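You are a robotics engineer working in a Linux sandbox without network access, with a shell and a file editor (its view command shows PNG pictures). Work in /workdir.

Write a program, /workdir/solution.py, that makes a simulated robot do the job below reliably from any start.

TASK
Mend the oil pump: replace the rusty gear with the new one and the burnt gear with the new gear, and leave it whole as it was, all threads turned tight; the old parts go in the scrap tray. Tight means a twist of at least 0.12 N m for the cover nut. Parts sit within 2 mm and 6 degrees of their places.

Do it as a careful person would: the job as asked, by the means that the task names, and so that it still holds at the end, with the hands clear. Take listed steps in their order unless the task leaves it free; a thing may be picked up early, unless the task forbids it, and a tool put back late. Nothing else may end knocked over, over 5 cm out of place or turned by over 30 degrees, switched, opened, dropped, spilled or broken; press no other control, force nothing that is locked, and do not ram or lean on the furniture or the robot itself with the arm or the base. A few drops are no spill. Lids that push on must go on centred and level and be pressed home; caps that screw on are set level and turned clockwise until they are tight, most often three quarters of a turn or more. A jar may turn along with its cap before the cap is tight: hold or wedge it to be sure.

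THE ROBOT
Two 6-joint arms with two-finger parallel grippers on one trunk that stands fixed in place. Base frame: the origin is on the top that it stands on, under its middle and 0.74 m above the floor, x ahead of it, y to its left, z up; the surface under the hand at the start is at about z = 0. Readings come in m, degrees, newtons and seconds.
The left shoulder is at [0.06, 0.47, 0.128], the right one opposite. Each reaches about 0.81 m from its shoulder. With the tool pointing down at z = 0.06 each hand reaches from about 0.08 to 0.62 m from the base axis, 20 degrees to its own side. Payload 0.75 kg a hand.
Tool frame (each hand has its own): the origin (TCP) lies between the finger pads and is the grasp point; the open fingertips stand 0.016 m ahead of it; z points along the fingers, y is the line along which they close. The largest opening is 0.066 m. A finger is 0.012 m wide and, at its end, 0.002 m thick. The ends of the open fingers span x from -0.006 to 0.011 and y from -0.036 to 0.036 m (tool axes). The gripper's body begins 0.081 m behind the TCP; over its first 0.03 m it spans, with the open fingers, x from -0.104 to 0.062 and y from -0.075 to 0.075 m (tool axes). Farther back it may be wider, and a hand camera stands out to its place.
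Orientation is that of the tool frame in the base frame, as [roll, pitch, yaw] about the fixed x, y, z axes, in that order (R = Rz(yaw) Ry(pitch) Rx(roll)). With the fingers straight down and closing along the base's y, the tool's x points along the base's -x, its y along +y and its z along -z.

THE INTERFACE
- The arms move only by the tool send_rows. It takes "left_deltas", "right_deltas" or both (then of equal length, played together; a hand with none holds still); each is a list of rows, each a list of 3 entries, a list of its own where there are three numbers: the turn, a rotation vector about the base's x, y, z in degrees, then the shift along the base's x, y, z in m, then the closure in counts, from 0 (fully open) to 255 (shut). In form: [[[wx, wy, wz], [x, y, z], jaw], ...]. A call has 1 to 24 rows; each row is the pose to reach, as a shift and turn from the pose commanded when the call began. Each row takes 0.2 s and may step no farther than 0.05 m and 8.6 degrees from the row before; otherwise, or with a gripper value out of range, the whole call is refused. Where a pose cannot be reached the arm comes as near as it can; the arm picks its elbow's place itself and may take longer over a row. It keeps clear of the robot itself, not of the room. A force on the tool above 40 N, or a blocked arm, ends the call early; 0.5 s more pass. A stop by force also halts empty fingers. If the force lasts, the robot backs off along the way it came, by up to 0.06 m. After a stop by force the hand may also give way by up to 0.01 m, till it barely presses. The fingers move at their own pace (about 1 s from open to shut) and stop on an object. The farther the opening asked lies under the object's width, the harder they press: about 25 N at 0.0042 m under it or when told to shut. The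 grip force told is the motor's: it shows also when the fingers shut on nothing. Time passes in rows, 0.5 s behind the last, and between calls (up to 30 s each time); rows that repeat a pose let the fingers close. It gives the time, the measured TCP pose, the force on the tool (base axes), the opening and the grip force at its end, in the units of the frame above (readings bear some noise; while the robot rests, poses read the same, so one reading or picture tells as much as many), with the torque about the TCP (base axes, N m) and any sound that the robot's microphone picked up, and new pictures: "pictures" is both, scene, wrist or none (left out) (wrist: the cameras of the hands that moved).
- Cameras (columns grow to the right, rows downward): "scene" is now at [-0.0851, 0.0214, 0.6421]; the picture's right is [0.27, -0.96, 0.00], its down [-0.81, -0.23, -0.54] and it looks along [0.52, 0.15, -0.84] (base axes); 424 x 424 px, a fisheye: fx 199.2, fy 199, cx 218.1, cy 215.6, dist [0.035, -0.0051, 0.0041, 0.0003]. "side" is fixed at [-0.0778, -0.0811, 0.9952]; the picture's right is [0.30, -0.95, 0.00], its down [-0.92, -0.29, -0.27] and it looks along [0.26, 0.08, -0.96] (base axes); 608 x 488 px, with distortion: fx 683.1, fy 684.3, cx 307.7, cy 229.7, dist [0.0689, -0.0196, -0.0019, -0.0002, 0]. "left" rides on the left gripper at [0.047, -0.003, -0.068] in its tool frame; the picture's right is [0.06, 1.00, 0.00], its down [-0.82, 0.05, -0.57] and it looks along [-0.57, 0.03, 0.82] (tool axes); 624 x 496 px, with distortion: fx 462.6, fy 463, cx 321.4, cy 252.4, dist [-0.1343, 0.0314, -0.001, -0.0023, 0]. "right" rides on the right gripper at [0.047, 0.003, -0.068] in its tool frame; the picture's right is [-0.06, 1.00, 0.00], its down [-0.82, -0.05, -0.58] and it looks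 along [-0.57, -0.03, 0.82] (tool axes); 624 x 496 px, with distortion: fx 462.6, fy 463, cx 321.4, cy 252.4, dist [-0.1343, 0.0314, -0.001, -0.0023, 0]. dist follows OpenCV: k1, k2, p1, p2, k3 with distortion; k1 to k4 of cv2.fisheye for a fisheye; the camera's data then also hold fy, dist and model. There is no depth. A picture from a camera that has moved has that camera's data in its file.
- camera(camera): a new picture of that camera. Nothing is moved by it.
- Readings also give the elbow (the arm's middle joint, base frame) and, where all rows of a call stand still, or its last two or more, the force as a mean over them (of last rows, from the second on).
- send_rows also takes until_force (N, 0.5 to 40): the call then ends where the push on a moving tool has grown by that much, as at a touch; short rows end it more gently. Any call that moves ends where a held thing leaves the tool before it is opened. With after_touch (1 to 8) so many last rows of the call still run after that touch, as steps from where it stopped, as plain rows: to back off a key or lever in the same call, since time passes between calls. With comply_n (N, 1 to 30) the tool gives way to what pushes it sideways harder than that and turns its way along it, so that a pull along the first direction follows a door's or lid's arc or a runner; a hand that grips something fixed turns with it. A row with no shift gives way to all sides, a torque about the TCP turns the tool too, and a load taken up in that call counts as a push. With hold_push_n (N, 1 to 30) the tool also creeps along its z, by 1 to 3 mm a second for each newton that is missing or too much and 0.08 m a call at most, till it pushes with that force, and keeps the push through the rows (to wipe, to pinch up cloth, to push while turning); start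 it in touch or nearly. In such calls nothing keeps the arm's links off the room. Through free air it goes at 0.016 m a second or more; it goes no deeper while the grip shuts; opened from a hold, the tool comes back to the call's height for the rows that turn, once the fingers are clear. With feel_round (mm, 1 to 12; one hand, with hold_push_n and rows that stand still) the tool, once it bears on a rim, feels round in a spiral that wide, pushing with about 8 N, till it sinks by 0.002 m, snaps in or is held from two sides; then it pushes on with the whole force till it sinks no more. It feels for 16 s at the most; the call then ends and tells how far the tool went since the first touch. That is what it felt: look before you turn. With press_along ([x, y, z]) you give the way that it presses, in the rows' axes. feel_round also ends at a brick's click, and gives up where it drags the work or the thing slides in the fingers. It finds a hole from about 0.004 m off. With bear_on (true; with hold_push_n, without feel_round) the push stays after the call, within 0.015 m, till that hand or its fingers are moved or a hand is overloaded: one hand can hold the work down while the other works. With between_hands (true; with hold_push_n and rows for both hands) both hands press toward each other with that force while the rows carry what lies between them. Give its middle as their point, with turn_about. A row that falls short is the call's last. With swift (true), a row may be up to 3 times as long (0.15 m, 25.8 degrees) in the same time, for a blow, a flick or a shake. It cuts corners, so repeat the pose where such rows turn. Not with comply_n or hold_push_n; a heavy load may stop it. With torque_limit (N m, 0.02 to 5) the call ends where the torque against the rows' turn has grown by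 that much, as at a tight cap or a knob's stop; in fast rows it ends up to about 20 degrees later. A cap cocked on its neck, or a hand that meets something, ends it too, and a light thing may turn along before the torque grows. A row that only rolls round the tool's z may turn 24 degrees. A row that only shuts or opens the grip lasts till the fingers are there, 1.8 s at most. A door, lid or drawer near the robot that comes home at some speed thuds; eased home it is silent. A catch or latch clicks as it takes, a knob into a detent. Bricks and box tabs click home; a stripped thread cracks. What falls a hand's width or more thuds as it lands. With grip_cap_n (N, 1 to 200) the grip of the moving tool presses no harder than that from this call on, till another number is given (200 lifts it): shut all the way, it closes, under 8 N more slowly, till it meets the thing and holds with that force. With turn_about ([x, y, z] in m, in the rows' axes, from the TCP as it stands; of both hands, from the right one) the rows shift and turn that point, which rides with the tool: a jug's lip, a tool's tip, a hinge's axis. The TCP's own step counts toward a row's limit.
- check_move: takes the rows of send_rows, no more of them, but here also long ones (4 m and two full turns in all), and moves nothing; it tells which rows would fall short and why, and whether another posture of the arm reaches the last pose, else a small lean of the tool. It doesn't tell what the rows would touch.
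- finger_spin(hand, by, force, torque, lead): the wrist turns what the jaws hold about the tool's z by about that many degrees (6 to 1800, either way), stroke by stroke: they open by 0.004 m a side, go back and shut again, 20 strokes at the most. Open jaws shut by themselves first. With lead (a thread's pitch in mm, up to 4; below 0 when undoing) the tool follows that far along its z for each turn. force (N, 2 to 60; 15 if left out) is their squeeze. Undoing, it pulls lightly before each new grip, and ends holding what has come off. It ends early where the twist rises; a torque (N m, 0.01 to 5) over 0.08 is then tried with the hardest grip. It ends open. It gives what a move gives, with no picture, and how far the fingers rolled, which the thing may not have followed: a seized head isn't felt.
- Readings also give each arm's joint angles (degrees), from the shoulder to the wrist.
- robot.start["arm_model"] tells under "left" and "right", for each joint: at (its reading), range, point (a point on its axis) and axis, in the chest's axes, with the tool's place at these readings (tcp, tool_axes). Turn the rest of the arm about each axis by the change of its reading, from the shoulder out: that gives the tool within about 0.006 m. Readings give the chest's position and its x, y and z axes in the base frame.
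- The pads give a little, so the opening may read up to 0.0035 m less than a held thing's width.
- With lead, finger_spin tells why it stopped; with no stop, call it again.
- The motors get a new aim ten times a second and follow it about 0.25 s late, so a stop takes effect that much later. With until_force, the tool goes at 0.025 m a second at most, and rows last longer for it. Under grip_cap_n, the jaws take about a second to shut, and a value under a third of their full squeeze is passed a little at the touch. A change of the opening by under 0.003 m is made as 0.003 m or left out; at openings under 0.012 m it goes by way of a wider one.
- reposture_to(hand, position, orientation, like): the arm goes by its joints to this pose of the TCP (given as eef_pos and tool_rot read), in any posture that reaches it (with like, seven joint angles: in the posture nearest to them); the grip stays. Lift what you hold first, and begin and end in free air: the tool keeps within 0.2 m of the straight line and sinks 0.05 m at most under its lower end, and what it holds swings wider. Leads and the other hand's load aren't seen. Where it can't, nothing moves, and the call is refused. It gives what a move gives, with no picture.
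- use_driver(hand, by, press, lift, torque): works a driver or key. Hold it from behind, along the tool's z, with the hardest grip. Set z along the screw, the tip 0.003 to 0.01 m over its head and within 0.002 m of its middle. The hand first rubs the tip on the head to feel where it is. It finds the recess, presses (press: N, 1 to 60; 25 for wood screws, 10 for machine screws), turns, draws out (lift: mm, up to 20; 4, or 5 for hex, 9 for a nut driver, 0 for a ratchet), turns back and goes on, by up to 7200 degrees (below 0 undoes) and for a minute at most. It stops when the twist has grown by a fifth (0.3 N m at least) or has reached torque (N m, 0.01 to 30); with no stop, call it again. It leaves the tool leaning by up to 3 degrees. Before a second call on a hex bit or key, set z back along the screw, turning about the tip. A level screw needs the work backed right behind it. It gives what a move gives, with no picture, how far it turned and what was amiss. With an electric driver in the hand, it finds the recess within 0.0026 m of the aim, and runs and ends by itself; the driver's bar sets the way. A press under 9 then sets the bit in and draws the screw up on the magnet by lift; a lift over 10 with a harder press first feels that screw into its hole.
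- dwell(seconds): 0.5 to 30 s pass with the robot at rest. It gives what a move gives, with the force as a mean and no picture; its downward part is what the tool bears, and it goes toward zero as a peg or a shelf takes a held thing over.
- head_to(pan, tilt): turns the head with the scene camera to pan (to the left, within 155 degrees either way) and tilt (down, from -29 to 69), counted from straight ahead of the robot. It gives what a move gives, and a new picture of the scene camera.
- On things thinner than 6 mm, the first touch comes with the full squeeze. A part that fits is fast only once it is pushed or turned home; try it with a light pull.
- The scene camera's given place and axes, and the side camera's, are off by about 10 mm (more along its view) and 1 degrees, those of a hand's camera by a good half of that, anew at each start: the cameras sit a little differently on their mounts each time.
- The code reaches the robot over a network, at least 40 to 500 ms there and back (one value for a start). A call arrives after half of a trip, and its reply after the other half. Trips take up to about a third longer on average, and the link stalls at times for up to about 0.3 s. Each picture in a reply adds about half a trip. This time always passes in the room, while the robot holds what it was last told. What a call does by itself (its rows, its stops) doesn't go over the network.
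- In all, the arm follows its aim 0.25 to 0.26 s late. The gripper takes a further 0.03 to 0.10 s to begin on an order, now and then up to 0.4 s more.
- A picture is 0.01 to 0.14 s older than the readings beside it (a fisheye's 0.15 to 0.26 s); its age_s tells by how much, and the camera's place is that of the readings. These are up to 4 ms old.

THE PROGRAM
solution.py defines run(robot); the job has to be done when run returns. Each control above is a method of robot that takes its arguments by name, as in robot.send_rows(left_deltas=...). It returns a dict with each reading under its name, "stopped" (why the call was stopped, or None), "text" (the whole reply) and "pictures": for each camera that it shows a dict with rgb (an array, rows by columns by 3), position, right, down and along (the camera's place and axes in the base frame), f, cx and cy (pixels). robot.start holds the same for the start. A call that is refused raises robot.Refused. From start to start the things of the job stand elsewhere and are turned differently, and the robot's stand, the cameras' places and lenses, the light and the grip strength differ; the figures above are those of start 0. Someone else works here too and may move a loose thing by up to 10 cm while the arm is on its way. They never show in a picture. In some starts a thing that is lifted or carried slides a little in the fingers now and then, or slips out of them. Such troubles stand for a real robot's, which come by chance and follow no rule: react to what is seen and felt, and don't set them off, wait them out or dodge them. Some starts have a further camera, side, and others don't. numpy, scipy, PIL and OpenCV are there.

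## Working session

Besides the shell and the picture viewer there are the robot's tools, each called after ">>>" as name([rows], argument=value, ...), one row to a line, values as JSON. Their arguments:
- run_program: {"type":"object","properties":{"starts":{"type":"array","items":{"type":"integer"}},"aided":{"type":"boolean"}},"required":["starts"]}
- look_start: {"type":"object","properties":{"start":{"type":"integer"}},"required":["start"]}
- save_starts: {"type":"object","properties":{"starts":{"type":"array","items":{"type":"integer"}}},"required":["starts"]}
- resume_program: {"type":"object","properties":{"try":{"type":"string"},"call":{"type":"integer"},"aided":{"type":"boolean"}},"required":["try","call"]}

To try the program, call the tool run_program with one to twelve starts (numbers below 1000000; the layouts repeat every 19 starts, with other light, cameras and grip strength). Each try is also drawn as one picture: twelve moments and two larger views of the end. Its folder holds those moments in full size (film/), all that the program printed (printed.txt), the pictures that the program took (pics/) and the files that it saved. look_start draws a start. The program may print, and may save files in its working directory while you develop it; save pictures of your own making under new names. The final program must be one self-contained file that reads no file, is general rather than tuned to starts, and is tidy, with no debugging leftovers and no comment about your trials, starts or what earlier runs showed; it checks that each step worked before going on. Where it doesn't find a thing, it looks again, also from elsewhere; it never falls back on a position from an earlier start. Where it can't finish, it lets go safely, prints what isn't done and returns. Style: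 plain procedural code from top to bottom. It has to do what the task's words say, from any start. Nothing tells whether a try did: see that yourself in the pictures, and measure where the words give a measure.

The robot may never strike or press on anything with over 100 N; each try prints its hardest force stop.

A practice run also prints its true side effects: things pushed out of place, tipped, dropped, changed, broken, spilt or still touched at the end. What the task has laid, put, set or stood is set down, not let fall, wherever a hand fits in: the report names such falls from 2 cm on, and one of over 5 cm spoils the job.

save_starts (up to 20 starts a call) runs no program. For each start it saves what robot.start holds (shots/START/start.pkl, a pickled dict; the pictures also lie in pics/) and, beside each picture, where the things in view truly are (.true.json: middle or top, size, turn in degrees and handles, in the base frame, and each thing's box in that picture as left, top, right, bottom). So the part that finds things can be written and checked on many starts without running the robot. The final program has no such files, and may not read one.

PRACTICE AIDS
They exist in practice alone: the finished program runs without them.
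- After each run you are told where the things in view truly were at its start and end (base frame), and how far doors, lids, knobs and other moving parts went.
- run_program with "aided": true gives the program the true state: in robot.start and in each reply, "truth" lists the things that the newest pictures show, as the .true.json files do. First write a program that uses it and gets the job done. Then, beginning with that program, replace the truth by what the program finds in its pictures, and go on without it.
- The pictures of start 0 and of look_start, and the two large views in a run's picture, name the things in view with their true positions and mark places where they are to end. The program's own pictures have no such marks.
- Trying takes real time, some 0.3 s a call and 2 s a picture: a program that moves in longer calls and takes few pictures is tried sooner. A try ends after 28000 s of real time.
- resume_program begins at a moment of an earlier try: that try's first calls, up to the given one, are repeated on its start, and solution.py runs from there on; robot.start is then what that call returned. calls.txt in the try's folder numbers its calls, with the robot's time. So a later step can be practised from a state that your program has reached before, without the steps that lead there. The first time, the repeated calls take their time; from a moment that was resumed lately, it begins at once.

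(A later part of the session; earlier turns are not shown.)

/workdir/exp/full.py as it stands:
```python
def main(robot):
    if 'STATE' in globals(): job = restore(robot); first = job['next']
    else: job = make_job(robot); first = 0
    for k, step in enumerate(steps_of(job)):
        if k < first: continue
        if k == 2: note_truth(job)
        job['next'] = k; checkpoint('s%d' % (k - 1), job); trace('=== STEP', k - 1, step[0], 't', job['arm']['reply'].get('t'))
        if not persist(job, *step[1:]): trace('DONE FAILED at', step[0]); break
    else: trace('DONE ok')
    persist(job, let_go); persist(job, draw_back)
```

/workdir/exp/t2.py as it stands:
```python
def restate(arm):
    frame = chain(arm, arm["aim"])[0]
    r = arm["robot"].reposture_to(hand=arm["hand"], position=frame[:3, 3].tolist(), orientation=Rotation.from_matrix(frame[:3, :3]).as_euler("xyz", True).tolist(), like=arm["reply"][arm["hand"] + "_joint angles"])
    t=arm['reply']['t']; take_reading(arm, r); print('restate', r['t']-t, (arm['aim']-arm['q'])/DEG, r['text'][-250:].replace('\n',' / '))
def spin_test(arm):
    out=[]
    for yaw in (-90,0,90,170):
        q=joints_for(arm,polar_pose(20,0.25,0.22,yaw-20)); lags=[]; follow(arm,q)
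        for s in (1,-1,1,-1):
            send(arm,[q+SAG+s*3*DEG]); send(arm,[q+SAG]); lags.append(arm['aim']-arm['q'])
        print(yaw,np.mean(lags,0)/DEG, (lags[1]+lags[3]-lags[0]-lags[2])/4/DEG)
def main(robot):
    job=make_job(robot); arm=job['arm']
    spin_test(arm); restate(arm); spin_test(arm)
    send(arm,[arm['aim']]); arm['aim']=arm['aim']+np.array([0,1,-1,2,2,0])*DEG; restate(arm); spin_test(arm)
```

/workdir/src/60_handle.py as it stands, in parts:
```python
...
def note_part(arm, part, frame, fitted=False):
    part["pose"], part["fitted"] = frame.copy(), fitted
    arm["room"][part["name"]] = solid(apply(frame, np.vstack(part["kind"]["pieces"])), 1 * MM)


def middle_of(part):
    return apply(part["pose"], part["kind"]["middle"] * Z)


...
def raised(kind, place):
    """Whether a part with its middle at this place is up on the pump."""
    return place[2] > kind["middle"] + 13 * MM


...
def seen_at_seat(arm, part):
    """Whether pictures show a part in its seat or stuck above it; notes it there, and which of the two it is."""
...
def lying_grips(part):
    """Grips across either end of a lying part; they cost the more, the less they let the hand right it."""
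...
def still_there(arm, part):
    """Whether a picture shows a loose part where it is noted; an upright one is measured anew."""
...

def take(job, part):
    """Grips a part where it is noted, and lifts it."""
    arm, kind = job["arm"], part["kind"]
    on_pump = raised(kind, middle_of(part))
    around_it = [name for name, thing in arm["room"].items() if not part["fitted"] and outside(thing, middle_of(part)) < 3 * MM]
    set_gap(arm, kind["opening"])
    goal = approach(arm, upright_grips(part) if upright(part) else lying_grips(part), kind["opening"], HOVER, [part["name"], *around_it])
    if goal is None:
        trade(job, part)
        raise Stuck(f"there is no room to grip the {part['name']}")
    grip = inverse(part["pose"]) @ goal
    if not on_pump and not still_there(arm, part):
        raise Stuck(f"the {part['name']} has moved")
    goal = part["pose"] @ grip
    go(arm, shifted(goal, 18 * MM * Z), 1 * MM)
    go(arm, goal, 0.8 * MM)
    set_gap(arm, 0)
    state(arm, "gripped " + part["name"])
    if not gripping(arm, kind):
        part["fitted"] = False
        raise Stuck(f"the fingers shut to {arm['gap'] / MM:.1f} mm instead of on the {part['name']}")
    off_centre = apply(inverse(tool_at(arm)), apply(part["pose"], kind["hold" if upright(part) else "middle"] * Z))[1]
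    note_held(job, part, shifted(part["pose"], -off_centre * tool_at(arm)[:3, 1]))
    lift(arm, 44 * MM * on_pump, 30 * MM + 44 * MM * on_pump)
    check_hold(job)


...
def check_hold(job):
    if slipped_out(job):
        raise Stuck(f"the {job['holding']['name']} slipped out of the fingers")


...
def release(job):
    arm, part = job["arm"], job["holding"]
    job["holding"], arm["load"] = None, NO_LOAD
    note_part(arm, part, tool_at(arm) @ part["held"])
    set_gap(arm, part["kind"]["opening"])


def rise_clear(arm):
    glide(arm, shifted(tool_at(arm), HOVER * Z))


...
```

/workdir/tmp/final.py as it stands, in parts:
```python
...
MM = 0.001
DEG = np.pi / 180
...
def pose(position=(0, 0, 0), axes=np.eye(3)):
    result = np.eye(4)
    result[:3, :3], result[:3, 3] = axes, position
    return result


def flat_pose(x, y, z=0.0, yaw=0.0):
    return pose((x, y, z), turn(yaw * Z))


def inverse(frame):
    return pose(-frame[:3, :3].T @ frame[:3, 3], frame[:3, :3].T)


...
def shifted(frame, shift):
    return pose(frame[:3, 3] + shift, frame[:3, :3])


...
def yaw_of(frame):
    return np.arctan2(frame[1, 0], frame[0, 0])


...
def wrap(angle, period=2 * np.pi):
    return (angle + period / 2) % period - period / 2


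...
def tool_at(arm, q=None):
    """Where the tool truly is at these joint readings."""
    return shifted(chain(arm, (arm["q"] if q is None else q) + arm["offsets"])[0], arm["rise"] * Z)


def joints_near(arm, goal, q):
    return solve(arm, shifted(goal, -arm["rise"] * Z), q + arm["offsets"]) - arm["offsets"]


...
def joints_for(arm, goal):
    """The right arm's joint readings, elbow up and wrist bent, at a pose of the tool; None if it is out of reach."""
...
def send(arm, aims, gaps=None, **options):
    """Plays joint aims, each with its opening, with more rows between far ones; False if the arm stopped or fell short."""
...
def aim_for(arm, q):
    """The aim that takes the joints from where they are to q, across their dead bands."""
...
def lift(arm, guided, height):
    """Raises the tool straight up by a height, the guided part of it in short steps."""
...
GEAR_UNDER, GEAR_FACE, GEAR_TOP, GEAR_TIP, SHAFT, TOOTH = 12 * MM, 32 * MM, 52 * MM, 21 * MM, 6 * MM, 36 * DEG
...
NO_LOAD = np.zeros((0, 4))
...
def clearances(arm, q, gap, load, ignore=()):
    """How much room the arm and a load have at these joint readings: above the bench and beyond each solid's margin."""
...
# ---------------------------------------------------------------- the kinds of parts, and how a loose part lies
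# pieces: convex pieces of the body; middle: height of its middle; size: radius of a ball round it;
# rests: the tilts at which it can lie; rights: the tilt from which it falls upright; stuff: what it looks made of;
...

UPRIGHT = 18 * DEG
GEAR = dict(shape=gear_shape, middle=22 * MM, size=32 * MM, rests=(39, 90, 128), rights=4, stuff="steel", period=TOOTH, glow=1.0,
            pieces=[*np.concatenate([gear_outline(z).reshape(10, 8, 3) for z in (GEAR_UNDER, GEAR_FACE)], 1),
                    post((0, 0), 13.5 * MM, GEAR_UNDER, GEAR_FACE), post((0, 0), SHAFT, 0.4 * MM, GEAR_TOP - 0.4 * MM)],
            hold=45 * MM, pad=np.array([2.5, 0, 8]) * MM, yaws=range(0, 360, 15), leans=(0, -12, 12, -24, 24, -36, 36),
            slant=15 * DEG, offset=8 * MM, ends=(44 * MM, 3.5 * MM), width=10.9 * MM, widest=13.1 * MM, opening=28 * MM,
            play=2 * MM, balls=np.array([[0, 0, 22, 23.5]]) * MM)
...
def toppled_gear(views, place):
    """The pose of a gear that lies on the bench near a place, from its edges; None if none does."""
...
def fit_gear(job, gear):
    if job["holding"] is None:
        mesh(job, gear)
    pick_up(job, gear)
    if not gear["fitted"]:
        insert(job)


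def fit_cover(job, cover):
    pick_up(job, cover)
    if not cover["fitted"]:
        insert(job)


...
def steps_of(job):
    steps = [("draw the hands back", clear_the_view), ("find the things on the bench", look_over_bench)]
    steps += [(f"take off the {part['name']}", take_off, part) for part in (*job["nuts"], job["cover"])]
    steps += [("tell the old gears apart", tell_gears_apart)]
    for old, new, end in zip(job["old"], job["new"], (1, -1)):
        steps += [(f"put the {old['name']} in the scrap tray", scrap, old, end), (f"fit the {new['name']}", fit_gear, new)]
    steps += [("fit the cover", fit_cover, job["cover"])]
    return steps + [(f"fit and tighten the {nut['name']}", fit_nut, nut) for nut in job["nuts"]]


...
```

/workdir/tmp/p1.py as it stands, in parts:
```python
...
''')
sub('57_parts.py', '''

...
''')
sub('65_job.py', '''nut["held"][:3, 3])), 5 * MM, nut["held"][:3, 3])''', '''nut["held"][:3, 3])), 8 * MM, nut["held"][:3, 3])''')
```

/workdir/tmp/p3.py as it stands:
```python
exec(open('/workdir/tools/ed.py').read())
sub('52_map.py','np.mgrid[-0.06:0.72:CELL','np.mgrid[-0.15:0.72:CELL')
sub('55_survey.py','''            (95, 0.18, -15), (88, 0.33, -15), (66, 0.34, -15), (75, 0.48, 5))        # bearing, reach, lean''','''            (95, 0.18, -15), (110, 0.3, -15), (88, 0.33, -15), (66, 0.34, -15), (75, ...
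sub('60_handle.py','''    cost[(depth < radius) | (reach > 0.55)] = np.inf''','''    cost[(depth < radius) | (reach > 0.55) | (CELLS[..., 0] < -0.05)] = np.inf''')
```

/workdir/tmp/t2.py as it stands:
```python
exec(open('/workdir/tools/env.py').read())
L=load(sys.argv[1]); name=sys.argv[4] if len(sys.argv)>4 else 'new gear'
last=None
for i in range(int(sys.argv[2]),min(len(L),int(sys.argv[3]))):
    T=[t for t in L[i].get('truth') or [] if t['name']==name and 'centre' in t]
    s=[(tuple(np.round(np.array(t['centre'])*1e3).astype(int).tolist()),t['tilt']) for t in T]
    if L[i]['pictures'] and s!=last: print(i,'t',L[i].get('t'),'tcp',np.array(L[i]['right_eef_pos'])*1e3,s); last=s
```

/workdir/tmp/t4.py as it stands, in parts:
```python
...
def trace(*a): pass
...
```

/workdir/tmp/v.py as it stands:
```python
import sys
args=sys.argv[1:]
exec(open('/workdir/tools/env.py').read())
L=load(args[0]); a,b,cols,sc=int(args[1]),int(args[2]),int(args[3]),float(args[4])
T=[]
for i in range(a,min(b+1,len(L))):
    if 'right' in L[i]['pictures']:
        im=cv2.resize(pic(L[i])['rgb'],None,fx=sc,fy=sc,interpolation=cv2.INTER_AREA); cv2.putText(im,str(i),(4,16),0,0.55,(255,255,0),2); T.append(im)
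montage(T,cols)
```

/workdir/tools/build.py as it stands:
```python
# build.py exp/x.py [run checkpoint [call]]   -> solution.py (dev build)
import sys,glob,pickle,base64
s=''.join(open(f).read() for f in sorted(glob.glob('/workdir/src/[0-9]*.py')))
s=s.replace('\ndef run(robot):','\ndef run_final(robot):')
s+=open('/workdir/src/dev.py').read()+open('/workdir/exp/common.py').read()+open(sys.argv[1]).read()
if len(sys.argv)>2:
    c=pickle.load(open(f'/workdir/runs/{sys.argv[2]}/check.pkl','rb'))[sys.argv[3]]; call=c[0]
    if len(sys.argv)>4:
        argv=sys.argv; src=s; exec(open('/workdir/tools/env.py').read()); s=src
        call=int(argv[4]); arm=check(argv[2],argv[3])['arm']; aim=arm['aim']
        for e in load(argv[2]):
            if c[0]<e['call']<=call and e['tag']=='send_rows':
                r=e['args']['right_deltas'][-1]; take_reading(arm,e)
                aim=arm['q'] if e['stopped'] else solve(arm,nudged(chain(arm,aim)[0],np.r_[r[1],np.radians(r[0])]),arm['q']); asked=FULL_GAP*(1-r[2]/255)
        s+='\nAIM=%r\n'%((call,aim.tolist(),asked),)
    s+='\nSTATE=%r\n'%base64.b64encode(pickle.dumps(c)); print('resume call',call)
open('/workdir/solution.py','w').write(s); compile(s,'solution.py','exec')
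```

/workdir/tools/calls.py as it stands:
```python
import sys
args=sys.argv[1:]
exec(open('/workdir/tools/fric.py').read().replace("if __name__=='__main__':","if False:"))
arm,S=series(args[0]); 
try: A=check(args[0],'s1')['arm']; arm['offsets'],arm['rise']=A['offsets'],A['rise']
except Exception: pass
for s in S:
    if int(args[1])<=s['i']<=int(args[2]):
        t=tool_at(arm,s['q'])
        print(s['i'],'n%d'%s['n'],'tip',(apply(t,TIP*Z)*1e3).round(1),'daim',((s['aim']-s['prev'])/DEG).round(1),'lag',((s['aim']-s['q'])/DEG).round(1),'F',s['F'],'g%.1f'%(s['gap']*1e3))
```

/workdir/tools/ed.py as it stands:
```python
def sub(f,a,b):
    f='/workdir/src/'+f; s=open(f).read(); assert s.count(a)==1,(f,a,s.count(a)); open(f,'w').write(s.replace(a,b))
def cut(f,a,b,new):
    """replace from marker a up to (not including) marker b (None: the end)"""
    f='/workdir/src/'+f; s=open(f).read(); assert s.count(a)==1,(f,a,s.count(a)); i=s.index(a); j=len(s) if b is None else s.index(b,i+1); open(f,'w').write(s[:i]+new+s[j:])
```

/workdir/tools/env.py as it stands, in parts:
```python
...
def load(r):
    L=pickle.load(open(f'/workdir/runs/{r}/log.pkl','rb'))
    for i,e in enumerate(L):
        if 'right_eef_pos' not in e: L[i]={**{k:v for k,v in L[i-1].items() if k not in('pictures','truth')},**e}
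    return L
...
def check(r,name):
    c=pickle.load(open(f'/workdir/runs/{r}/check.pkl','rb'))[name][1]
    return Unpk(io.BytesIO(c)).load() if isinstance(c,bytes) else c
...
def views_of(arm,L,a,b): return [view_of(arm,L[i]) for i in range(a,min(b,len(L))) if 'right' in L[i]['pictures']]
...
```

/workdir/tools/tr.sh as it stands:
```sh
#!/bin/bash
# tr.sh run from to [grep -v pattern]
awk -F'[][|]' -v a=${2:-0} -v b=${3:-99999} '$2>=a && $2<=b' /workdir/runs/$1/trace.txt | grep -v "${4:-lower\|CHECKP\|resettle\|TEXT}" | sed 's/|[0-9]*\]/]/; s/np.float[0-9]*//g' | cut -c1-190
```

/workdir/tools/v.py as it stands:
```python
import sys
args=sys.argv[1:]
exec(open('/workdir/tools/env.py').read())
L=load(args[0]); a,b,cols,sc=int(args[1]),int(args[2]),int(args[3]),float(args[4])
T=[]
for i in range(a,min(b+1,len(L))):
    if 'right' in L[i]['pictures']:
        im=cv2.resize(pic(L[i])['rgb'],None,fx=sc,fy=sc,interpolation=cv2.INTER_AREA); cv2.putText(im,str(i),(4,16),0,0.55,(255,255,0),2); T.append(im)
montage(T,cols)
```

```bash
cd /workdir && cat > tmp/p4.py <<'EOF'
exec(open('/workdir/tools/ed.py').read())
sub('60_handle.py','''def take(job, part):
    """Grips a part where it is noted, and lifts it."""
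    arm, kind = job["arm"], part["kind"]
    on_pump = raised(kind, middle_of(part))
''','''def seize(job, part):
    """Grips a part where it is noted."""
    arm, kind = job["arm"], part["kind"]
''')
sub('60_handle.py','''    if not on_pump and not still_there(arm, part):''','''    if not raised(kind, middle_of(part)) and not still_there(arm, part):''')
sub('60_handle.py','''    lift(arm, 44 * MM * on_pump, 30 * MM + 44 * MM * on_pump)
    check_hold(job)
''','''

def take(job, part):
    """Grips a part and lifts it, out of its seat if it is on the pump."""
    guided = 44 * MM * raised(part["kind"], middle_of(part))
    seize(job, part)
    lift(job["arm"], guided, guided + 30 * MM)
    check_hold(job)
''')
sub('65_job.py','''def fit_cover(job, cover):''','''def true_up(job):
    """Looks that both new gears are home, and turns them until their teeth stand as those of the old ones did."""
    arm = job["arm"]
    if job["holding"] is not None:
        fit_gear(job, job["holding"])
    for attempt in range(4):
        for gear in job["new"]:
            if not (seen_at_seat(arm, gear) and gear["fitted"]):
                gear["fitted"] = False
                fit_gear(job, gear)
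        misses = [wrap(yaw_of(old["seat"]) - yaw_of(new["pose"]), TOOTH) for old, new in zip(job["old"], job["new"])]
        miss, gear = max(zip(misses, job["new"]), key=lambda entry: abs(entry[0]))
        trace("phase", np.degrees(misses))
        if abs(miss) < 3.5 * DEG or attempt == 3:
            return
        seize(job, gear)
        axis = pose(gear["seat"][:3, 3])
        goal = axis @ flat_pose(0, 0, 0, miss + np.sign(miss) * 1 * DEG) @ inverse(axis) @ tool_at(arm)
        for _ in range(2):
            send(arm, [aim_for(arm, joints_near(arm, goal, arm["q"]))] * 2)
        release(job)
        rise_clear(arm)


def fit_cover(job, cover):''')
sub('65_job.py','''    steps += [("fit the cover", fit_cover, job["cover"])]''','''    steps += [("true up the new gears", true_up), ("fit the cover", fit_cover, job["cover"])]''')
cut('57_parts.py','# pieces: convex pieces','UPRIGHT = ','''# pieces, balls: its body as convex pieces, and its bulk as balls
# middle, size: the height of its middle, and the radius of a ball round it
# stuff, glow: what it looks made of, and by how many pixels its outline may seem grown
# period: the turn after which it looks the same
# rests, rights: the tilts at which it can lie, and the tilt from which it falls upright
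# hold, pad: the height on its axis and the point of the tool that meet in a grip
# yaws, leans: of the hand in that grip
# ends: the heights on its axis where it is gripped when it lies
# opening, width, widest: the fingers' opening before a grip, in a good grip and in any grip
# slant, offset: how askew and off centre it may be held for fitting
# play: how far above its seat it still counts as fitted

''')
EOF
python tmp/p4.py && python tools/build.py exp/full.py && python tools/final.py tmp/final.py | grep -v "shadows {'z'\|'eye'"
```

```text
unused top-level: []
match unused  undefined  shadows {'piece'}
lines 2142 longest 139
```

>>> run_program(starts=[12,15,123,139,136,137], aided=true)

```text
start 12: the program ran to its end; ended at 1372 s after 917 calls; force stops 0; side effects: none; picture: runs/042_start12/film.png
truly, at the start (base frame, m): new gear middle [0.226, -0.318, 0.023], turned 83.0 degrees; new gear middle [0.104, -0.035, 0.026], turned -123.0 degrees; pump cover middle [0.236, -0.02, 0.061], turned -90.0 degrees; cover nut middle [0.2, 0.027, 0.063], turned -90.0 degrees; cover nut middle [0.2, -0.067, 0.063], turned -90.0 degrees; cover nut middle [0.272, -0.02, 0.063], turned -90.0 degrees; scrap tray top [0.142, 0.17, 0.004], turned -73.0 degrees; gear rack middle [0.295, -0.262, 0.01], turned -106.0 degrees; leaflet middle [0.472, 0.101, 0.133], turned -82.0 degrees; scrap tray middle [0.142, 0.17, 0.014], turned -73.0 degrees; spanner middle [0.5, -0.42, 0.004], turned -30.0 degrees
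truly, at the end (base frame, m): new gear middle [0.23, -0.002, 0.042], turned 162.0 degrees; new gear middle [0.096, 0.02, 0.021], turned -147.0 degrees; pump cover middle [0.095, -0.209, 0.013], turned -100.0 degrees; cover nut middle [0.224, -0.146, 0.007], turned 10.0 degrees; cover nut middle [0.174, -0.146, 0.007], turned -10.0 degrees; cover nut middle [0.119, -0.112, 0.007], turned 10.0 degrees; rusty gear middle [0.133, 0.212, 0.027], turned -125.0 degrees; burnt gear middle [0.145, 0.147, 0.027], turned -67.0 degrees; scrap tray top [0.142, 0.17, 0.004], turned -73.0 degrees; gear rack middle [0.295, -0.262, 0.01], turned -106.0 degrees; spanner middle [0.5, -0.42, 0.004], turned -30.0 degrees; scrap tray middle [0.142, 0.17, 0.014], turned -73.0 degrees
Trouble: stopped in row 2 (right hand): the held thing left the tool; the commanded pose is now the measured one.
Trouble: there is no room to grip the new gear 2.
Trouble: there is no room to grip the new gear 2.
Trouble: there is no room to grip the new gear 2.
Trouble: there is no room to grip the new gear 2.
Trouble: there is no room to grip the new gear 2.
Trouble: there is no room to grip the new gear 2.
Trouble: there is no room to grip the new gear 2.
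Trouble: there is no room to grip the new gear 2.
[913|913] DONE FAILED at fit the new gear 2

start 15: the program ran to its end; ended at 1592 s after 1120 calls; force stops 0; side effects: none; picture: runs/042_start15/film.png
truly, at the start (base frame, m): new gear middle [0.084, -0.224, 0.026], turned 117.0 degrees; new gear middle [0.231, -0.153, 0.026], turned 126.0 degrees; pump cover middle [0.136, -0.07, 0.061], turned -90.0 degrees; cover nut middle [0.1, -0.023, 0.063], turned -90.0 degrees; cover nut middle [0.1, -0.117, 0.063], turned -90.0 degrees; cover nut middle [0.172, -0.07, 0.063], turned -90.0 degrees; scrap tray top [0.072, 0.192, 0.004], turned -64.0 degrees; gear rack middle [0.195, -0.29, 0.01], turned -90.0 degrees; spanner middle [0.4, -0.47, 0.004], turned -30.0 degrees; leaflet middle [0.401, -0.03, 0.133], turned -94.0 degrees
truly, at the end (base frame, m): new gear middle [0.13, -0.088, 0.042], turned 109.0 degrees; new gear middle [0.13, -0.052, 0.042], turned -162.0 degrees; pump cover middle [0.136, -0.069, 0.061], turned -90.0 degrees; cover nut middle [0.1, -0.023, 0.063], turned -33.0 degrees; cover nut middle [0.1, -0.117, 0.063], turned -34.0 degrees; cover nut middle [0.172, -0.07, 0.063], turned 87.0 degrees; rusty gear middle [0.064, 0.228, 0.027], turned -120.0 degrees; burnt gear middle [0.095, 0.167, 0.027], turned -41.0 degrees; scrap tray top [0.072, 0.192, 0.004], turned -64.0 degrees; spanner middle [0.4, -0.47, 0.004], turned -30.0 degrees; gear rack middle [0.195, -0.29, 0.01], turned -90.0 degrees; scrap tray middle [0.072, 0.192, 0.014], turned -64.0 degrees
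Trouble: the cover has moved.
[1116|1116] DONE ok

start 123: the program ran to its end; ended at 1751 s after 1236 calls; force stops 1, the hardest at 40 N; side effects: none; picture: runs/042_start123/film.png
truly, at the start (base frame, m): new gear middle [0.121, -0.111, 0.026], turned -49.0 degrees; new gear middle [0.296, -0.277, 0.026], turned 179.0 degrees; pump cover middle [0.336, -0.07, 0.061], turned -90.0 degrees; cover nut middle [0.3, -0.023, 0.063], turned -90.0 degrees; cover nut middle [0.3, -0.117, 0.063], turned -90.0 degrees; cover nut middle [0.372, -0.07, 0.063], turned -90.0 degrees; scrap tray top [0.32, 0.17, 0.004], turned -54.0 degrees; scrap tray middle [0.32, 0.17, 0.014], turned -54.0 degrees; gear rack middle [0.395, -0.29, 0.01], turned -90.0 degrees; leaflet middle [0.619, -0.042, 0.133], turned -89.0 degrees
truly, at the end (base frame, m): new gear middle [0.33, -0.052, 0.042], turned -16.0 degrees; new gear middle [0.33, -0.088, 0.042], turned 179.0 degrees; pump cover middle [0.335, -0.071, 0.061], turned -90.0 degrees; cover nut middle [0.3, -0.023, 0.063], turned -92.0 degrees; cover nut middle [0.3, -0.117, 0.063], turned 21.0 degrees; cover nut middle [0.372, -0.07, 0.063], turned 29.0 degrees; rusty gear middle [0.294, 0.201, 0.027], turned -160.0 degrees; burnt gear middle [0.342, 0.15, 0.027], turned -36.0 degrees; scrap tray top [0.32, 0.171, 0.004], turned -54.0 degrees; gear rack middle [0.395, -0.29, 0.01], turned -90.0 degrees; scrap tray middle [0.32, 0.171, 0.014], turned -54.0 degrees; spanner middle [0.6, -0.47, 0.004], turned -30.0 degrees
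[1232|1232] DONE ok

start 139: the program ran to its end; ended at 1682 s after 999 calls; force stops 0; side effects: none; picture: runs/042_start139/film.png
truly, at the start (base frame, m): new gear middle [0.079, -0.203, 0.026], turned -137.0 degrees; new gear middle [0.268, -0.335, 0.026], turned -165.0 degrees; pump cover middle [0.136, -0.07, 0.061], turned -90.0 degrees; cover nut middle [0.1, -0.023, 0.063], turned -90.0 degrees; cover nut middle [0.1, -0.117, 0.063], turned -90.0 degrees; cover nut middle [0.172, -0.07, 0.063], turned -90.0 degrees; scrap tray top [0.106, 0.203, 0.004], turned -100.0 degrees; spanner middle [0.4, -0.47, 0.004], turned -30.0 degrees; gear rack middle [0.195, -0.29, 0.01], turned -90.0 degrees; scrap tray middle [0.106, 0.203, 0.014], turned -100.0 degrees
truly, at the end (base frame, m): new gear middle [0.13, -0.088, 0.042], turned -147.0 degrees; new gear middle [0.13, -0.052, 0.042], turned -54.0 degrees; pump cover middle [0.135, -0.07, 0.061], turned -90.0 degrees; cover nut middle [0.1, -0.023, 0.063], turned 149.0 degrees; cover nut middle [0.1, -0.117, 0.063], turned -94.0 degrees; cover nut middle [0.172, -0.07, 0.063], turned 28.0 degrees; rusty gear middle [0.112, 0.247, 0.027], turned -147.0 degrees; burnt gear middle [0.093, 0.176, 0.027], turned -26.0 degrees; scrap tray top [0.106, 0.204, 0.004], turned -100.0 degrees; spanner middle [0.4, -0.47, 0.004], turned -30.0 degrees; gear rack middle [0.195, -0.29, 0.01], turned -90.0 degrees; scrap tray middle [0.106, 0.204, 0.014], turned -100.0 degrees
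[996|996] DONE ok

start 136: the program ran to its end; ended at 1606 s after 1035 calls; force stops 0; side effects: none; picture: runs/042_start136/film.png
truly, at the start (base frame, m): new gear middle [0.177, -0.242, 0.026], turned -94.0 degrees; new gear middle [0.212, -0.419, 0.026], turned 168.0 degrees; pump cover middle [0.186, -0.07, 0.061], turned -90.0 degrees; cover nut middle [0.15, -0.023, 0.063], turned -90.0 degrees; cover nut middle [0.15, -0.117, 0.063], turned -90.0 degrees; cover nut middle [0.222, -0.07, 0.063], turned -90.0 degrees; scrap tray top [0.213, 0.152, 0.004], turned -84.0 degrees; leaflet middle [0.447, 0.055, 0.133], turned -97.0 degrees; scrap tray middle [0.213, 0.152, 0.014], turned -84.0 degrees; gear rack middle [0.245, -0.29, 0.01], turned -90.0 degrees; spanner middle [0.45, -0.47, 0.004], turned -30.0 degrees
truly, at the end (base frame, m): new gear middle [0.18, -0.052, 0.042], turned -19.0 degrees; new gear middle [0.18, -0.088, 0.042], turned -144.0 degrees; pump cover middle [0.187, -0.069, 0.061], turned -90.0 degrees; cover nut middle [0.15, -0.023, 0.063], turned 86.0 degrees; cover nut middle [0.15, -0.117, 0.063], turned -158.0 degrees; cover nut middle [0.222, -0.07, 0.063], turned 28.0 degrees; rusty gear middle [0.218, 0.197, 0.027], turned -134.0 degrees; burnt gear middle [0.216, 0.127, 0.027], turned -37.0 degrees; scrap tray top [0.213, 0.152, 0.004], turned -84.0 degrees; gear rack middle [0.245, -0.29, 0.01], turned -90.0 degrees; spanner middle [0.45, -0.47, 0.004], turned -30.0 degrees; scrap tray middle [0.213, 0.152, 0.014], turned -84.0 degrees
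[1031|1031] DONE ok

start 137: the program ran to its end; ended at 1651 s after 1053 calls; force stops 0; side effects: none; picture: runs/042_start137/film.png
truly, at the start (base frame, m): new gear middle [0.206, -0.407, 0.026], turned -166.0 degrees; new gear middle [0.102, -0.188, 0.026], turned 59.0 degrees; pump cover middle [0.236, -0.07, 0.061], turned -90.0 degrees; cover nut middle [0.2, -0.023, 0.063], turned -90.0 degrees; cover nut middle [0.2, -0.117, 0.063], turned -90.0 degrees; cover nut middle [0.272, -0.07, 0.063], turned -90.0 degrees; scrap tray top [0.276, 0.171, 0.004], turned -80.0 degrees; leaflet middle [0.483, -0.029, 0.133], turned -96.0 degrees; scrap tray middle [0.276, 0.171, 0.014], turned -80.0 degrees; gear rack middle [0.295, -0.29, 0.01], turned -90.0 degrees; spanner middle [0.5, -0.47, 0.004], turned -30.0 degrees
truly, at the end (base frame, m): new gear middle [0.23, -0.088, 0.042], turned -144.0 degrees; new gear middle [0.23, -0.051, 0.042], turned -53.0 degrees; pump cover middle [0.236, -0.069, 0.061], turned -90.0 degrees; cover nut middle [0.2, -0.023, 0.063], turned 89.0 degrees; cover nut middle [0.2, -0.117, 0.063], turned -93.0 degrees; cover nut middle [0.272, -0.07, 0.063], turned -35.0 degrees; rusty gear middle [0.268, 0.214, 0.027], turned -157.0 degrees; burnt gear middle [0.286, 0.145, 0.027], turned -38.0 degrees; scrap tray top [0.276, 0.171, 0.004], turned -80.0 degrees; gear rack middle [0.295, -0.29, 0.01], turned -90.0 degrees; spanner middle [0.5, -0.47, 0.004], turned -30.0 degrees; scrap tray middle [0.276, 0.171, 0.014], turned -80.0 degrees
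[1049|1049] DONE ok
```

```bash
cd /workdir; tools/sum.sh 042 | cut -c1-700; grep -h phase runs/042_*/trace.txt; tools/tr.sh 042_start12 690 800 "lower\|pull\|LAG\|pinpoint" | cut -c1-170 | head -50
```

```text
== 042_start12
misfit0.640; F19; F19; F19; 423 TEXT halted 28] chest axes: [[1.0, 0.0, 0.0], [0.0, 1.0, 0.0], [0.0, 0; 423 TROUBLE stopped in row 2 (right hand): the held thing left the tool; t; tray-1/e58/l39; 555 standing 0.354 105; 555 standing 0.382 112; ins19; ins-0; tray-1/e83/l39; 740 standing 0.231 74 ; 740 standing 0.256 82 ; 748 TROUBLE there is no room to grip the new gear 2 None; 763 standing 0.259 83 ; 763 standing 0.247 79 ; 771 TROUBLE there is no room to grip the new gear 2 None; 786 standing 0.272 87 ; 786 standing 0.266 85 ; 795 TROUBLE there is no room to grip the new gear 2 None; 810 standing 0.259 83 ; 810 standing 0.241 77 ; 818 TROUBLE there is no room to grip the new gear 2 None; 83
== 042_start123
misfit0.686; F18; F19; F19; tray0/e52/l39; ins-4; tray-0/e59/l39; ins-3; ins-1; stud[0.2 0.3 0.5]; T17+10; stud[-0.0 0.8 -0.8]; T17+20; 1135 TEXT halted 0] stops so far: 1, the hardest at 40 N stopped in row 2 (; stud[-0.0 0.0 2.0]; stud[-0.1 0.4 -0.0]; T17+5
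== 042_start136
misfit0.839; F19; F19; F19; tray-0/e58/l39; ins-5; tray-1/e83/l39; ins-5; ins-0; stud[0.1 0.0 0.3]; T17+10; 849 hold nut 2 0.689 42 [-0.21; stud[ 0.2 0.1 -0.0]; T17+15; stud[-0.1 0.2 0.2]; T17+5
== 042_start137
misfit0.601; F19; F18; F18; tray-1/e51/l39; ins0; tray-1/e72/l39; ins-1; ins-1; stud[0.1 0.0 0.0]; T17+5; stud[ 0.2 0.2 -0.1]; T17+5; stud[0.0 0.1 0.3]; T17+10
== 042_start139
misfit0.941; F19; F19; F18; tray-0/e48/l39; ins-5; tray-0/e74/l39; ins-5; 681 hold cover 0.603 35 [-1.68; ins-5; stud[-0.1 -0.0 0.5]; T17+5; stud[-0.5 0.1 0.1]; T17+10; stud[-0.3 -0. 0.3 ]; T17+10
== 042_start15
misfit0.748; F19; F19; F19; tray-1/e55/l39; ins-5; tray-1/e78/l39; ins-5; 728 TROUBLE the cover has moved None; ins-1; stud[ 0.0 -0.2 -0.0]; T17+10; stud[ 0.5 -0.0 -0.2 ]; T17+10; stud[0.3 0.5 0.1 ]; T17+10
[741|741] phase [ 8.57 -10.85]
[771|771] phase [5.05 0.65]
[806|806] phase [-1.54 0.64]
[635|635] phase [ 1.56 -3.57]
[665|665] phase [ 1.57 -0.43]
[652|652] phase [ 8.94 -9.23]
[685|685] phase [5.41 0.02]
[718|718] phase [-0.62 0.05]
[649|649] phase [0.32 3.05]
[717|717] phase [ 0.19 -0.66]
[703] tray check 888 600 0 971
[714] into tray -1.327 83.276 39.000
[720] in tray burnt gear 1242.000
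[720] === STEP 9 fit the new gear 2 t 924.600
[726] seated 0.997 290 [ 0.45 -0.66 0.11 -0.08 0.02 -0.7 ]
[726] mesh 0.665
[740] standing 0.231 74 -0.031 0.028
[740] standing 0.256 82 0.038 3.811
[740] toppled [(0.68, 88), (0.68, 88), (0.63, 92), (0.61, 88), (0.58, 89), (0.55, 91)]
[747] toppled [(0.67, 87), (0.67, 87), (0.63, 92), (0.63, 92), (0.54, 88), (0.49, 92)]
[747] AUDIT located new gear 2 at [96.24 19.66 20.5 ] err [0.2 0.4 0.5] tilt 88/87
[748] TROUBLE there is no room to grip the new gear 2 None
[757] seated 0.997 288 [ 0.25 -0.67 0.07 -0.07 0.02 -0.69]
[757] mesh -0.009
[763] standing 0.259 83 -0.026 0.001
[763] standing 0.247 79 0.527 0.538
[763] toppled [(0.68, 89), (0.67, 90), (0.63, 91), (0.63, 90), (0.61, 89), (0.54, 90)]
[770] toppled [(0.69, 87), (0.68, 87), (0.65, 92), (0.62, 92), (0.51, 90), (0.51, 90)]
[770] AUDIT located new gear 2 at [96.14 19.69 20.37] err [0.3 0.4 0.6] tilt 88/87
[771] TROUBLE there is no room to grip the new gear 2 None
[780] seated 0.993 288 [ 0.29 -0.69 0.21 -0.03 -0. 35.3 ]
[780] mesh 0.010
[786] standing 0.272 87 -0.208 0.015
[786] standing 0.266 85 -0.881 1.986
[786] toppled [(0.68, 90), (0.68, 90), (0.64, 90), (0.64, 90), (0.6, 90), (0.6, 90)]
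[794] toppled [(0.71, 87), (0.71, 87), (0.67, 92), (0.65, 92), (0.51, 90), (0.5, 90)]
[794] AUDIT located new gear 2 at [96.15 19.66 20.41] err [0.3 0.4 0.6] tilt 87/87
[795] TROUBLE there is no room to grip the new gear 2 None
```

```bash
cd /workdir && grep -n -B14 -A6 "TEXT halted" runs/042_start123/trace.txt | cut -c1-260
```

```text
359-[1093|1093] tight tip [ 298.3 -116.35 62.29] yaw 100.8 tilt 0.4 gap 14.0 27.600 F [-1.4, -2.1, 1.2] Mz 0.220 None
360-[1095|1095] === STEP 14 fit and tighten the nut 3 t 1533.500
361-[1102|1102] standing 0.988 168 -0.668 0.008
362-[1102|1102] AUDIT located nut 3 at [ 312.85 -193.29 5.83] err [-0.1 -0.5 1.2] tilt 0/0
363-[1106|1106] hover nut 3 1.000 80 [-0.13 -0.12 0.44 0.01 -0. -0.51]
364-[1114|1114] gripped nut 3 tip [ 312.82 -193.42 4.75] yaw 100.1 tilt 0.1 gap 13.3 27.400 F [0.6, 0.9, 0.0] Mz 0.060 None
365-[1116|1116] hold nut 3 1.000 60 [-0.21 -0.12 0.57 0.84 -0.82 0.16] 13.300
366-[1116|1116] AUDIT held nut 3 at [ 312.43 -193.77 34.61] err [0.4 0. 0.4] tilt 1/0
367-[1116|1116] held well? [-0.1 0.02 0.05] 1.076
368-[1116|1116] strokes nut 3 0 120 0.150
369-[1120|1120] hold nut 3 0.820 50 [-0.14 -0.13 0.32 0.42 -0.22 -0.18] 13.300
370-[1120|1120] AUDIT held nut 3 at [371.08 -67.21 91.9 ] err [-0.2 -0.1 0.1] tilt 1/1
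371-[1120|1120] held well? [-0.2 -0.05 0.37] 1.534
372-[1133|1133] pinpoint 4 [ 0. 0.12 -0.11]
373:[1135|1135] TEXT halted 0] stops so far: 1, the hardest at 40 N stopped in row 2 (right hand): the force on the tool passed its limit at 40 N (the readings are from after the stop); the commanded pose is now the measured one
374-[1136|1136] hold nut 3 0.852 52 [-1.39 0.62 1.26 -2.82 -1.3 0.62] 13.300
375-[1136|1136] AUDIT held nut 3 at [370.18 -68.52 72.05] err [-0.2 0.2 -0. ] tilt 3/3
376-[1136|1136] on stud [-0.01 0.02 2.05]
377-[1138|1138] pull 9.356 13.300 -1.600
378-[1139|1139] LAG [-0.02 -0.89 1.63 0.44 -2.28 -0.05] [0.2, 0.0, -3.2]
379-[1140|1140] LAG [-0.02 -1.01 1.58 0.71 -1.26 -0.17] [7.0, 9.4, 0.1]
```

```bash
cd /workdir && python tmp/t2.py 042_start12 400 760 | cut -c1-150; tools/tr.sh 042_start12 405 460 "lower\|pull\|LAG\|pinpoint" | cut -c1-170; python tools/v.py 042_start12 727 748 3 0.6
```

```text
430 t 598.1 tcp [200.  -23.5 184.7] [((226, -318, 23), 39), ((96, 20, 21), 87)]
577 t 779.0 tcp [ 214.2 -209.1  106.6] [((205, -212, 82), 0), ((96, 20, 21), 87)]
605 t 804.9 tcp [ 197.7 -224.4  112.6] [((204, -213, 26), 0), ((96, 20, 21), 87)]
619 t 822.4 tcp [ 203.  -214.5   82.2] [((202, -216, 55), 0), ((96, 20, 21), 87)]
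624 t 827.9 tcp [228.6   2.2 110.3] [((229, 2, 84), 1), ((96, 20, 21), 87)]
645 t 845.5 tcp [228.9  -0.7 107.2] [((230, -1, 81), 1), ((96, 20, 21), 87)]
673 t 874.9 tcp [216.9  -3.3 129.4] [((230, -2, 42), 0), ((96, 20, 21), 87)]
[412] gripped cover tip [230.57 -18.19 59.15] yaw 89.7 tilt 0.7 gap 21.6 31.500 F [0.6, 3.5, 0.1] Mz 0.020 None
[423] TEXT halted 28] chest axes: [[1.0, 0.0, 0.0], [0.0, 1.0, 0.0], [0.0, 0.0, 1.0]] head pan, tilt: [-4.9, 50.1] stopped in row 2 (right hand): the held thing left the 
[423] TROUBLE stopped in row 2 (right hand): the held thing left the tool; the commanded pose is now the measured one stopped in row 2 (right hand): the held thing left t
[433] seated 0.777 226 [-0.16 0.92 -0.3 0.04 0.11 -0.13]
[445] gripped cover tip [229.76 -18.22 58.14] yaw 89.8 tilt 0.2 gap 21.4 32.300 F [1.0, 2.0, 0.3] Mz 0.020 None
[459] hold cover 0.877 50 [ 0.92 0.05 -0.07 0.51 -0.24 0. ] 21.400
[459] AUDIT held cover at [ 97.49 -208.35 79.95] err [-0.3 0.4 1.1] tilt 2/2
```

View /workdir/tmp/a.png

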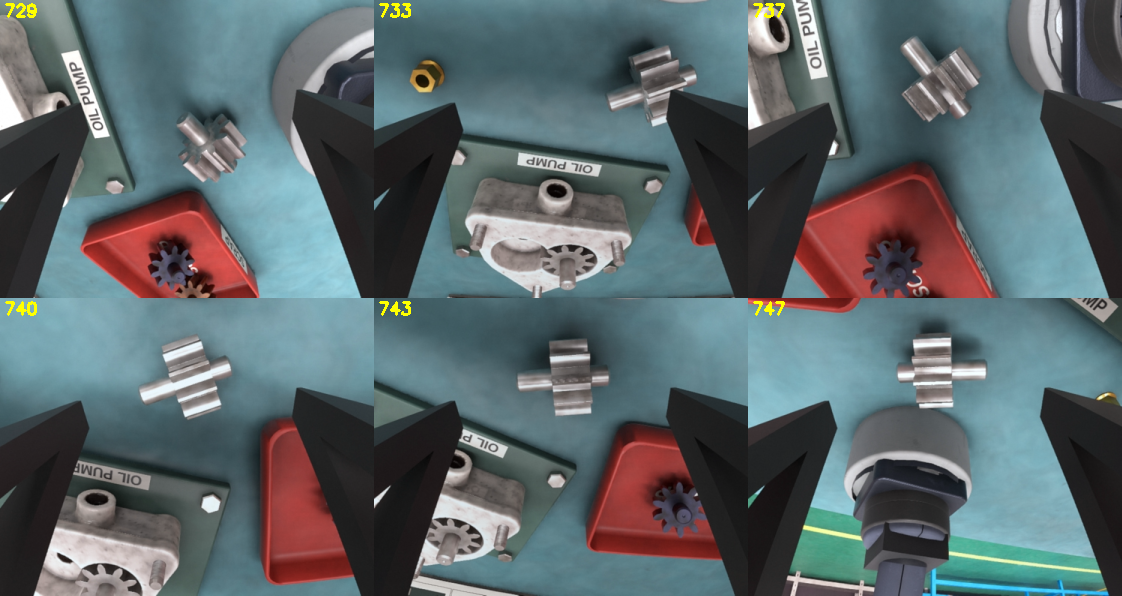

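```bash
cd /workdir && python tools/calls.py 042_start123 1120 1138 | cut -c1-170
```

```text
1120 n1 tip [371.1 -67.5  91.3] daim [-0. -0.  0.  0. -0. -0.] lag [-0.1 -1.1  0.5  0.1 -0.6 -0.3] F [-5.7 -6.8 -2.1] g13.3
1121 n1 tip [371.9 -66.4  81.6] daim [-0.1 -2.   3.2 -0.  -3.7  0.3] lag [-0.2 -2.6  1.   0.1 -0.7  0. ] F [6.7 8.5 0.3] g13.3
1122 n1 tip [370.7 -68.2  85.4] daim [ 0.1 -0.5  0.2  0.   0.5 -0.3] lag [-0.  -2.4  0.7  0.  -0.3 -0.2] F [ 7.6  9.4 -0.3] g13.3
1123 n1 tip [370.6 -67.9  78.4] daim [ 0.   1.6  1.1  0.  -1.7  0.3] lag [-0.  -0.7  0.3  0.1 -0.2  0. ] F [1.5 1.5 2.9] g13.3
1124 n1 tip [368.2 -70.2  75.5] daim [ 0.1  0.2 -0.5  0.   0.8 -0.3] lag [-0.  -0.9 -0.1  0.1 -0.3 -0.4] F [-5.7 -7.9 -1.9] g13.3
1125 n1 tip [368.4 -69.7  75.6] daim [-0.2 -0.7 -0.2  0.  -0.2  0.1] lag [-0.2 -1.6 -0.2  0.1 -0.5 -0.3] F [-3.1 -2.7 -1.3] g13.3
1126 n1 tip [369.1 -68.9  76.8] daim [ 0.   0.  -0.1 -0.  -0.2  0. ] lag [-0.2 -1.5 -0.1 -0.  -0.7 -0.2] F [-1.6 -2.3 -1. ] g13.3
1127 n1 tip [369.8 -68.5  77.1] daim [-0.  -0.  -0.2 -0.2 -0.2 -0.1] lag [-0.2 -1.5 -0.3 -0.  -0.5 -0.3] F [-2.  -2.7 -1.6] g13.3
1128 n3 tip [370.3 -68.3  77.4] daim [-0.  -0.   0.  -0.   0.5  0. ] lag [-0.2 -1.5 -0.3  0.  -0.  -0.2] F [ 0.3  0.8 -1.9] g13.3
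1129 n1 tip [369.8 -68.8  76.7] daim [ 0.  -0.1  0.4  0.1 -0.2 -0.1] lag [-0.2 -1.5 -0.1  0.  -0.1 -0.2] F [5.1 7.  0.8] g13.3
1130 n3 tip [370.7 -67.7  75.9] daim [-0. -0.  0.  0.  0. -0.] lag [-0.2 -1.6 -0.1  0.1  0.3 -0.3] F [ 2.8  4.8 -0.9] g13.3
1131 n3 tip [369.2 -69.5  77.2] daim [-0.  -0.7  0.   0.   0.1 -0. ] lag [-0.2 -2.1 -0.2  0.1 -0.1 -0.3] F [ 1.9  2.3 -2.1] g13.3
1132 n3 tip [370.2 -68.5  77.5] daim [-0.  -0.   0.   0.  -0.3 -0. ] lag [-0.2 -2.1 -0.1  0.  -0.1 -0.2] F [ 2.2  2.8 -2.6] g13.3
1133 n1 tip [370.4 -68.3  77.5] daim [-0.   0.5  0.2  0.  -0.  -0. ] lag [-0.2 -1.5  0.1  0.1 -0.  -0.3] F [4.9 6.4 1. ] g13.3
1134 n2 tip [368.8 -70.1  71.2] daim [ 0.   1.6 -0.  -0.  -0.   0. ] lag [-0.2 -0.6 -0.   0.1 -0.3 -0.3] F [-2.5 -3.2  0.9] g13.3
1135 n2 tip [369.9 -69.5  72. ] daim [ 0.2  0.6 -0.  -0.1  0.1  0.1] lag [0. 0. 0. 0. 0. 0.] F [-4.2 -4.9 -2.4] g13.3
1136 n1 tip [371.1 -69.7  72.7] daim [ 0. -0.  0. -0. -0.  0.] lag [ 0.1 -0.   0.2  0.  -0.1 -0. ] F [3.9 3.5 0.3] g13.3
1137 n6 tip [368.5 -71.6  73.5] daim [ -0.  -0.   0.   0.  -0. 120.] lag [-0.4 -0.6  1.4  1.  -2.2 -0.2] F [-6.5 -7.3 -1.2] g13.3
1138 n2 tip [369.8 -73.6  82.9] daim [ 0.2 -1.6 -1.7 -0.9  2.5 -0.1] lag [-0.3 -2.4  1.7  0.9 -2.4 -0.6] F [ 2.8  2.9 -1.6] g13.3
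```

```bash
cd /workdir && python tmp/t2.py 042_start12 0 440 | cut -c1-150; tools/tr.sh 042_start12 60 412 "lower\|pull\|LAG\|pinpoint\|AUDIT\|resettle" | grep "STEP\|set down" | cut -c1-150
cat > tmp/t6.py <<'EOF'
exec(open('/workdir/tools/env.py').read())
import time
r='042_start12'; L=load(r); job=check(r,'s9'); arm=job['arm']
V=views_of(arm,L,737,748)
f=toppled_gear(V,np.array([0.096,0.02,0.022])); g=job['new'][1]; note_part(arm,g,f)
for n in list(job['lumps']): arm['room'].pop(n,None)
print(list(arm['room']), f[:3,2])
pickle.dump(f,open('/workdir/tmp/f12.pkl','wb'))
names=['floor','guard']+[n for n in arm['room'] if n!=g['name']]
O=lying_grips(g); print(len(O))
for bank in (0,-12,12,-24,24,-36,36):
    res=[]
    for goal,cost in O:
        goal=f@flat_pose(0,0,0,bank*DEG)@inverse(f)@goal
        worst=(1,'')
        for h in (0,.02,.04):
            q=joints_for(arm,shifted(goal,h*Z))
            if q is None: worst=(-1,'reach'); break
            c=clearances(arm,q,GEAR['opening'],NO_LOAD,[g['name']]); worst=min(worst,(c.min(),names[c.argmin()]))
        res.append((round(worst[0]*1e3,1),worst[1],round(cost,1)))
    print(bank,[(float(a),b,float(c)) for a,b,c in sorted(res)[::-1][:5]])
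EOF
python tmp/t6.py
```

```text
0 t 0.0 tcp [ 351.4 -224.7  237.1] [((226, -318, 23), 39), ((104, -35, 26), 0)]
430 t 598.1 tcp [200.  -23.5 184.7] [((226, -318, 23), 39), ((96, 20, 21), 87)]
[69] === STEP 1 take off the nut 1 t 73.800
[176] set down nut 1 [ 225. -147. 0.] tilt 0.000 lean -0.000 height -0.321
[178] === STEP 2 take off the nut 2 t 239.600
[281] set down nut 2 [ 174. -147. 0.] tilt 0.000 lean 0.000 height -0.252
[283] === STEP 3 take off the nut 3 t 400.300
[392] set down nut 3 [ 120. -114. 0.] tilt 0.000 lean -0.000 height -0.553
[394] === STEP 4 take off the cover t 562.100
toppled [(0.68, 87), (0.68, 87), (0.64, 92), (0.61, 88), (0.58, 89), (0.54, 88)]
['pole foot', 'pole collar', 'pole', 'base plate', 'base', 'shoulder', 'left base', 'leaflet', 'pump', 'plate', 'stud 1', 'stud 2', 'stud 3', 'tray', 'rack', 'nut 1', 'nut 2', 'nut 3', 'cover', 'rusty gear', 'new gear 1', 'burnt gear', 'new gear 2'] [ 0.51 -0.86  0.04]
19
0 [(15.0, 'floor', 6.8), (12.8, 'pump', 1.5), (12.7, 'stud 2', 6.4), (9.0, 'pole foot', 6.4), (8.7, 'pump', 6.8)]
-12 [(12.7, 'floor', 6.1), (12.2, 'floor', 6.4), (10.5, 'pole foot', 6.1), (9.8, 'pump', 6.4), (8.5, 'pole foot', 12.0)]
12 [(12.2, 'floor', 6.8), (12.0, 'floor', 1.5), (11.7, 'floor', 1.5), (9.3, 'stud 2', 2.3), (9.1, 'pole foot', 6.8)]
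-24 [(10.3, 'floor', 12.0), (6.3, 'stud 1', 6.1), (4.4, 'pump', 6.1), (2.5, 'pump', 6.4), (-1.9, 'pump', 6.4)]
24 [(1.9, 'pole foot', 6.4), (-10.6, 'pole foot', 6.1), (-14.6, 'pole', 6.4), (-15.0, 'pole collar', 12.0), (-16.8, 'pole', 6.1)]
-36 [(-8.1, 'stud 1', 12.0), (-8.7, 'stud 1', 6.1), (-10.2, 'stud 1', 6.1), (-12.0, 'stud 1', 6.4), (-15.0, 'stud 1', 6.4)]
36 [(-3.2, 'pole collar', 6.4), (-33.3, 'pole foot', 13.5), (-36.3, 'pole', 6.4), (-38.6, 'pole foot', 12.8), (-42.6, 'pole', 6.1)]
```

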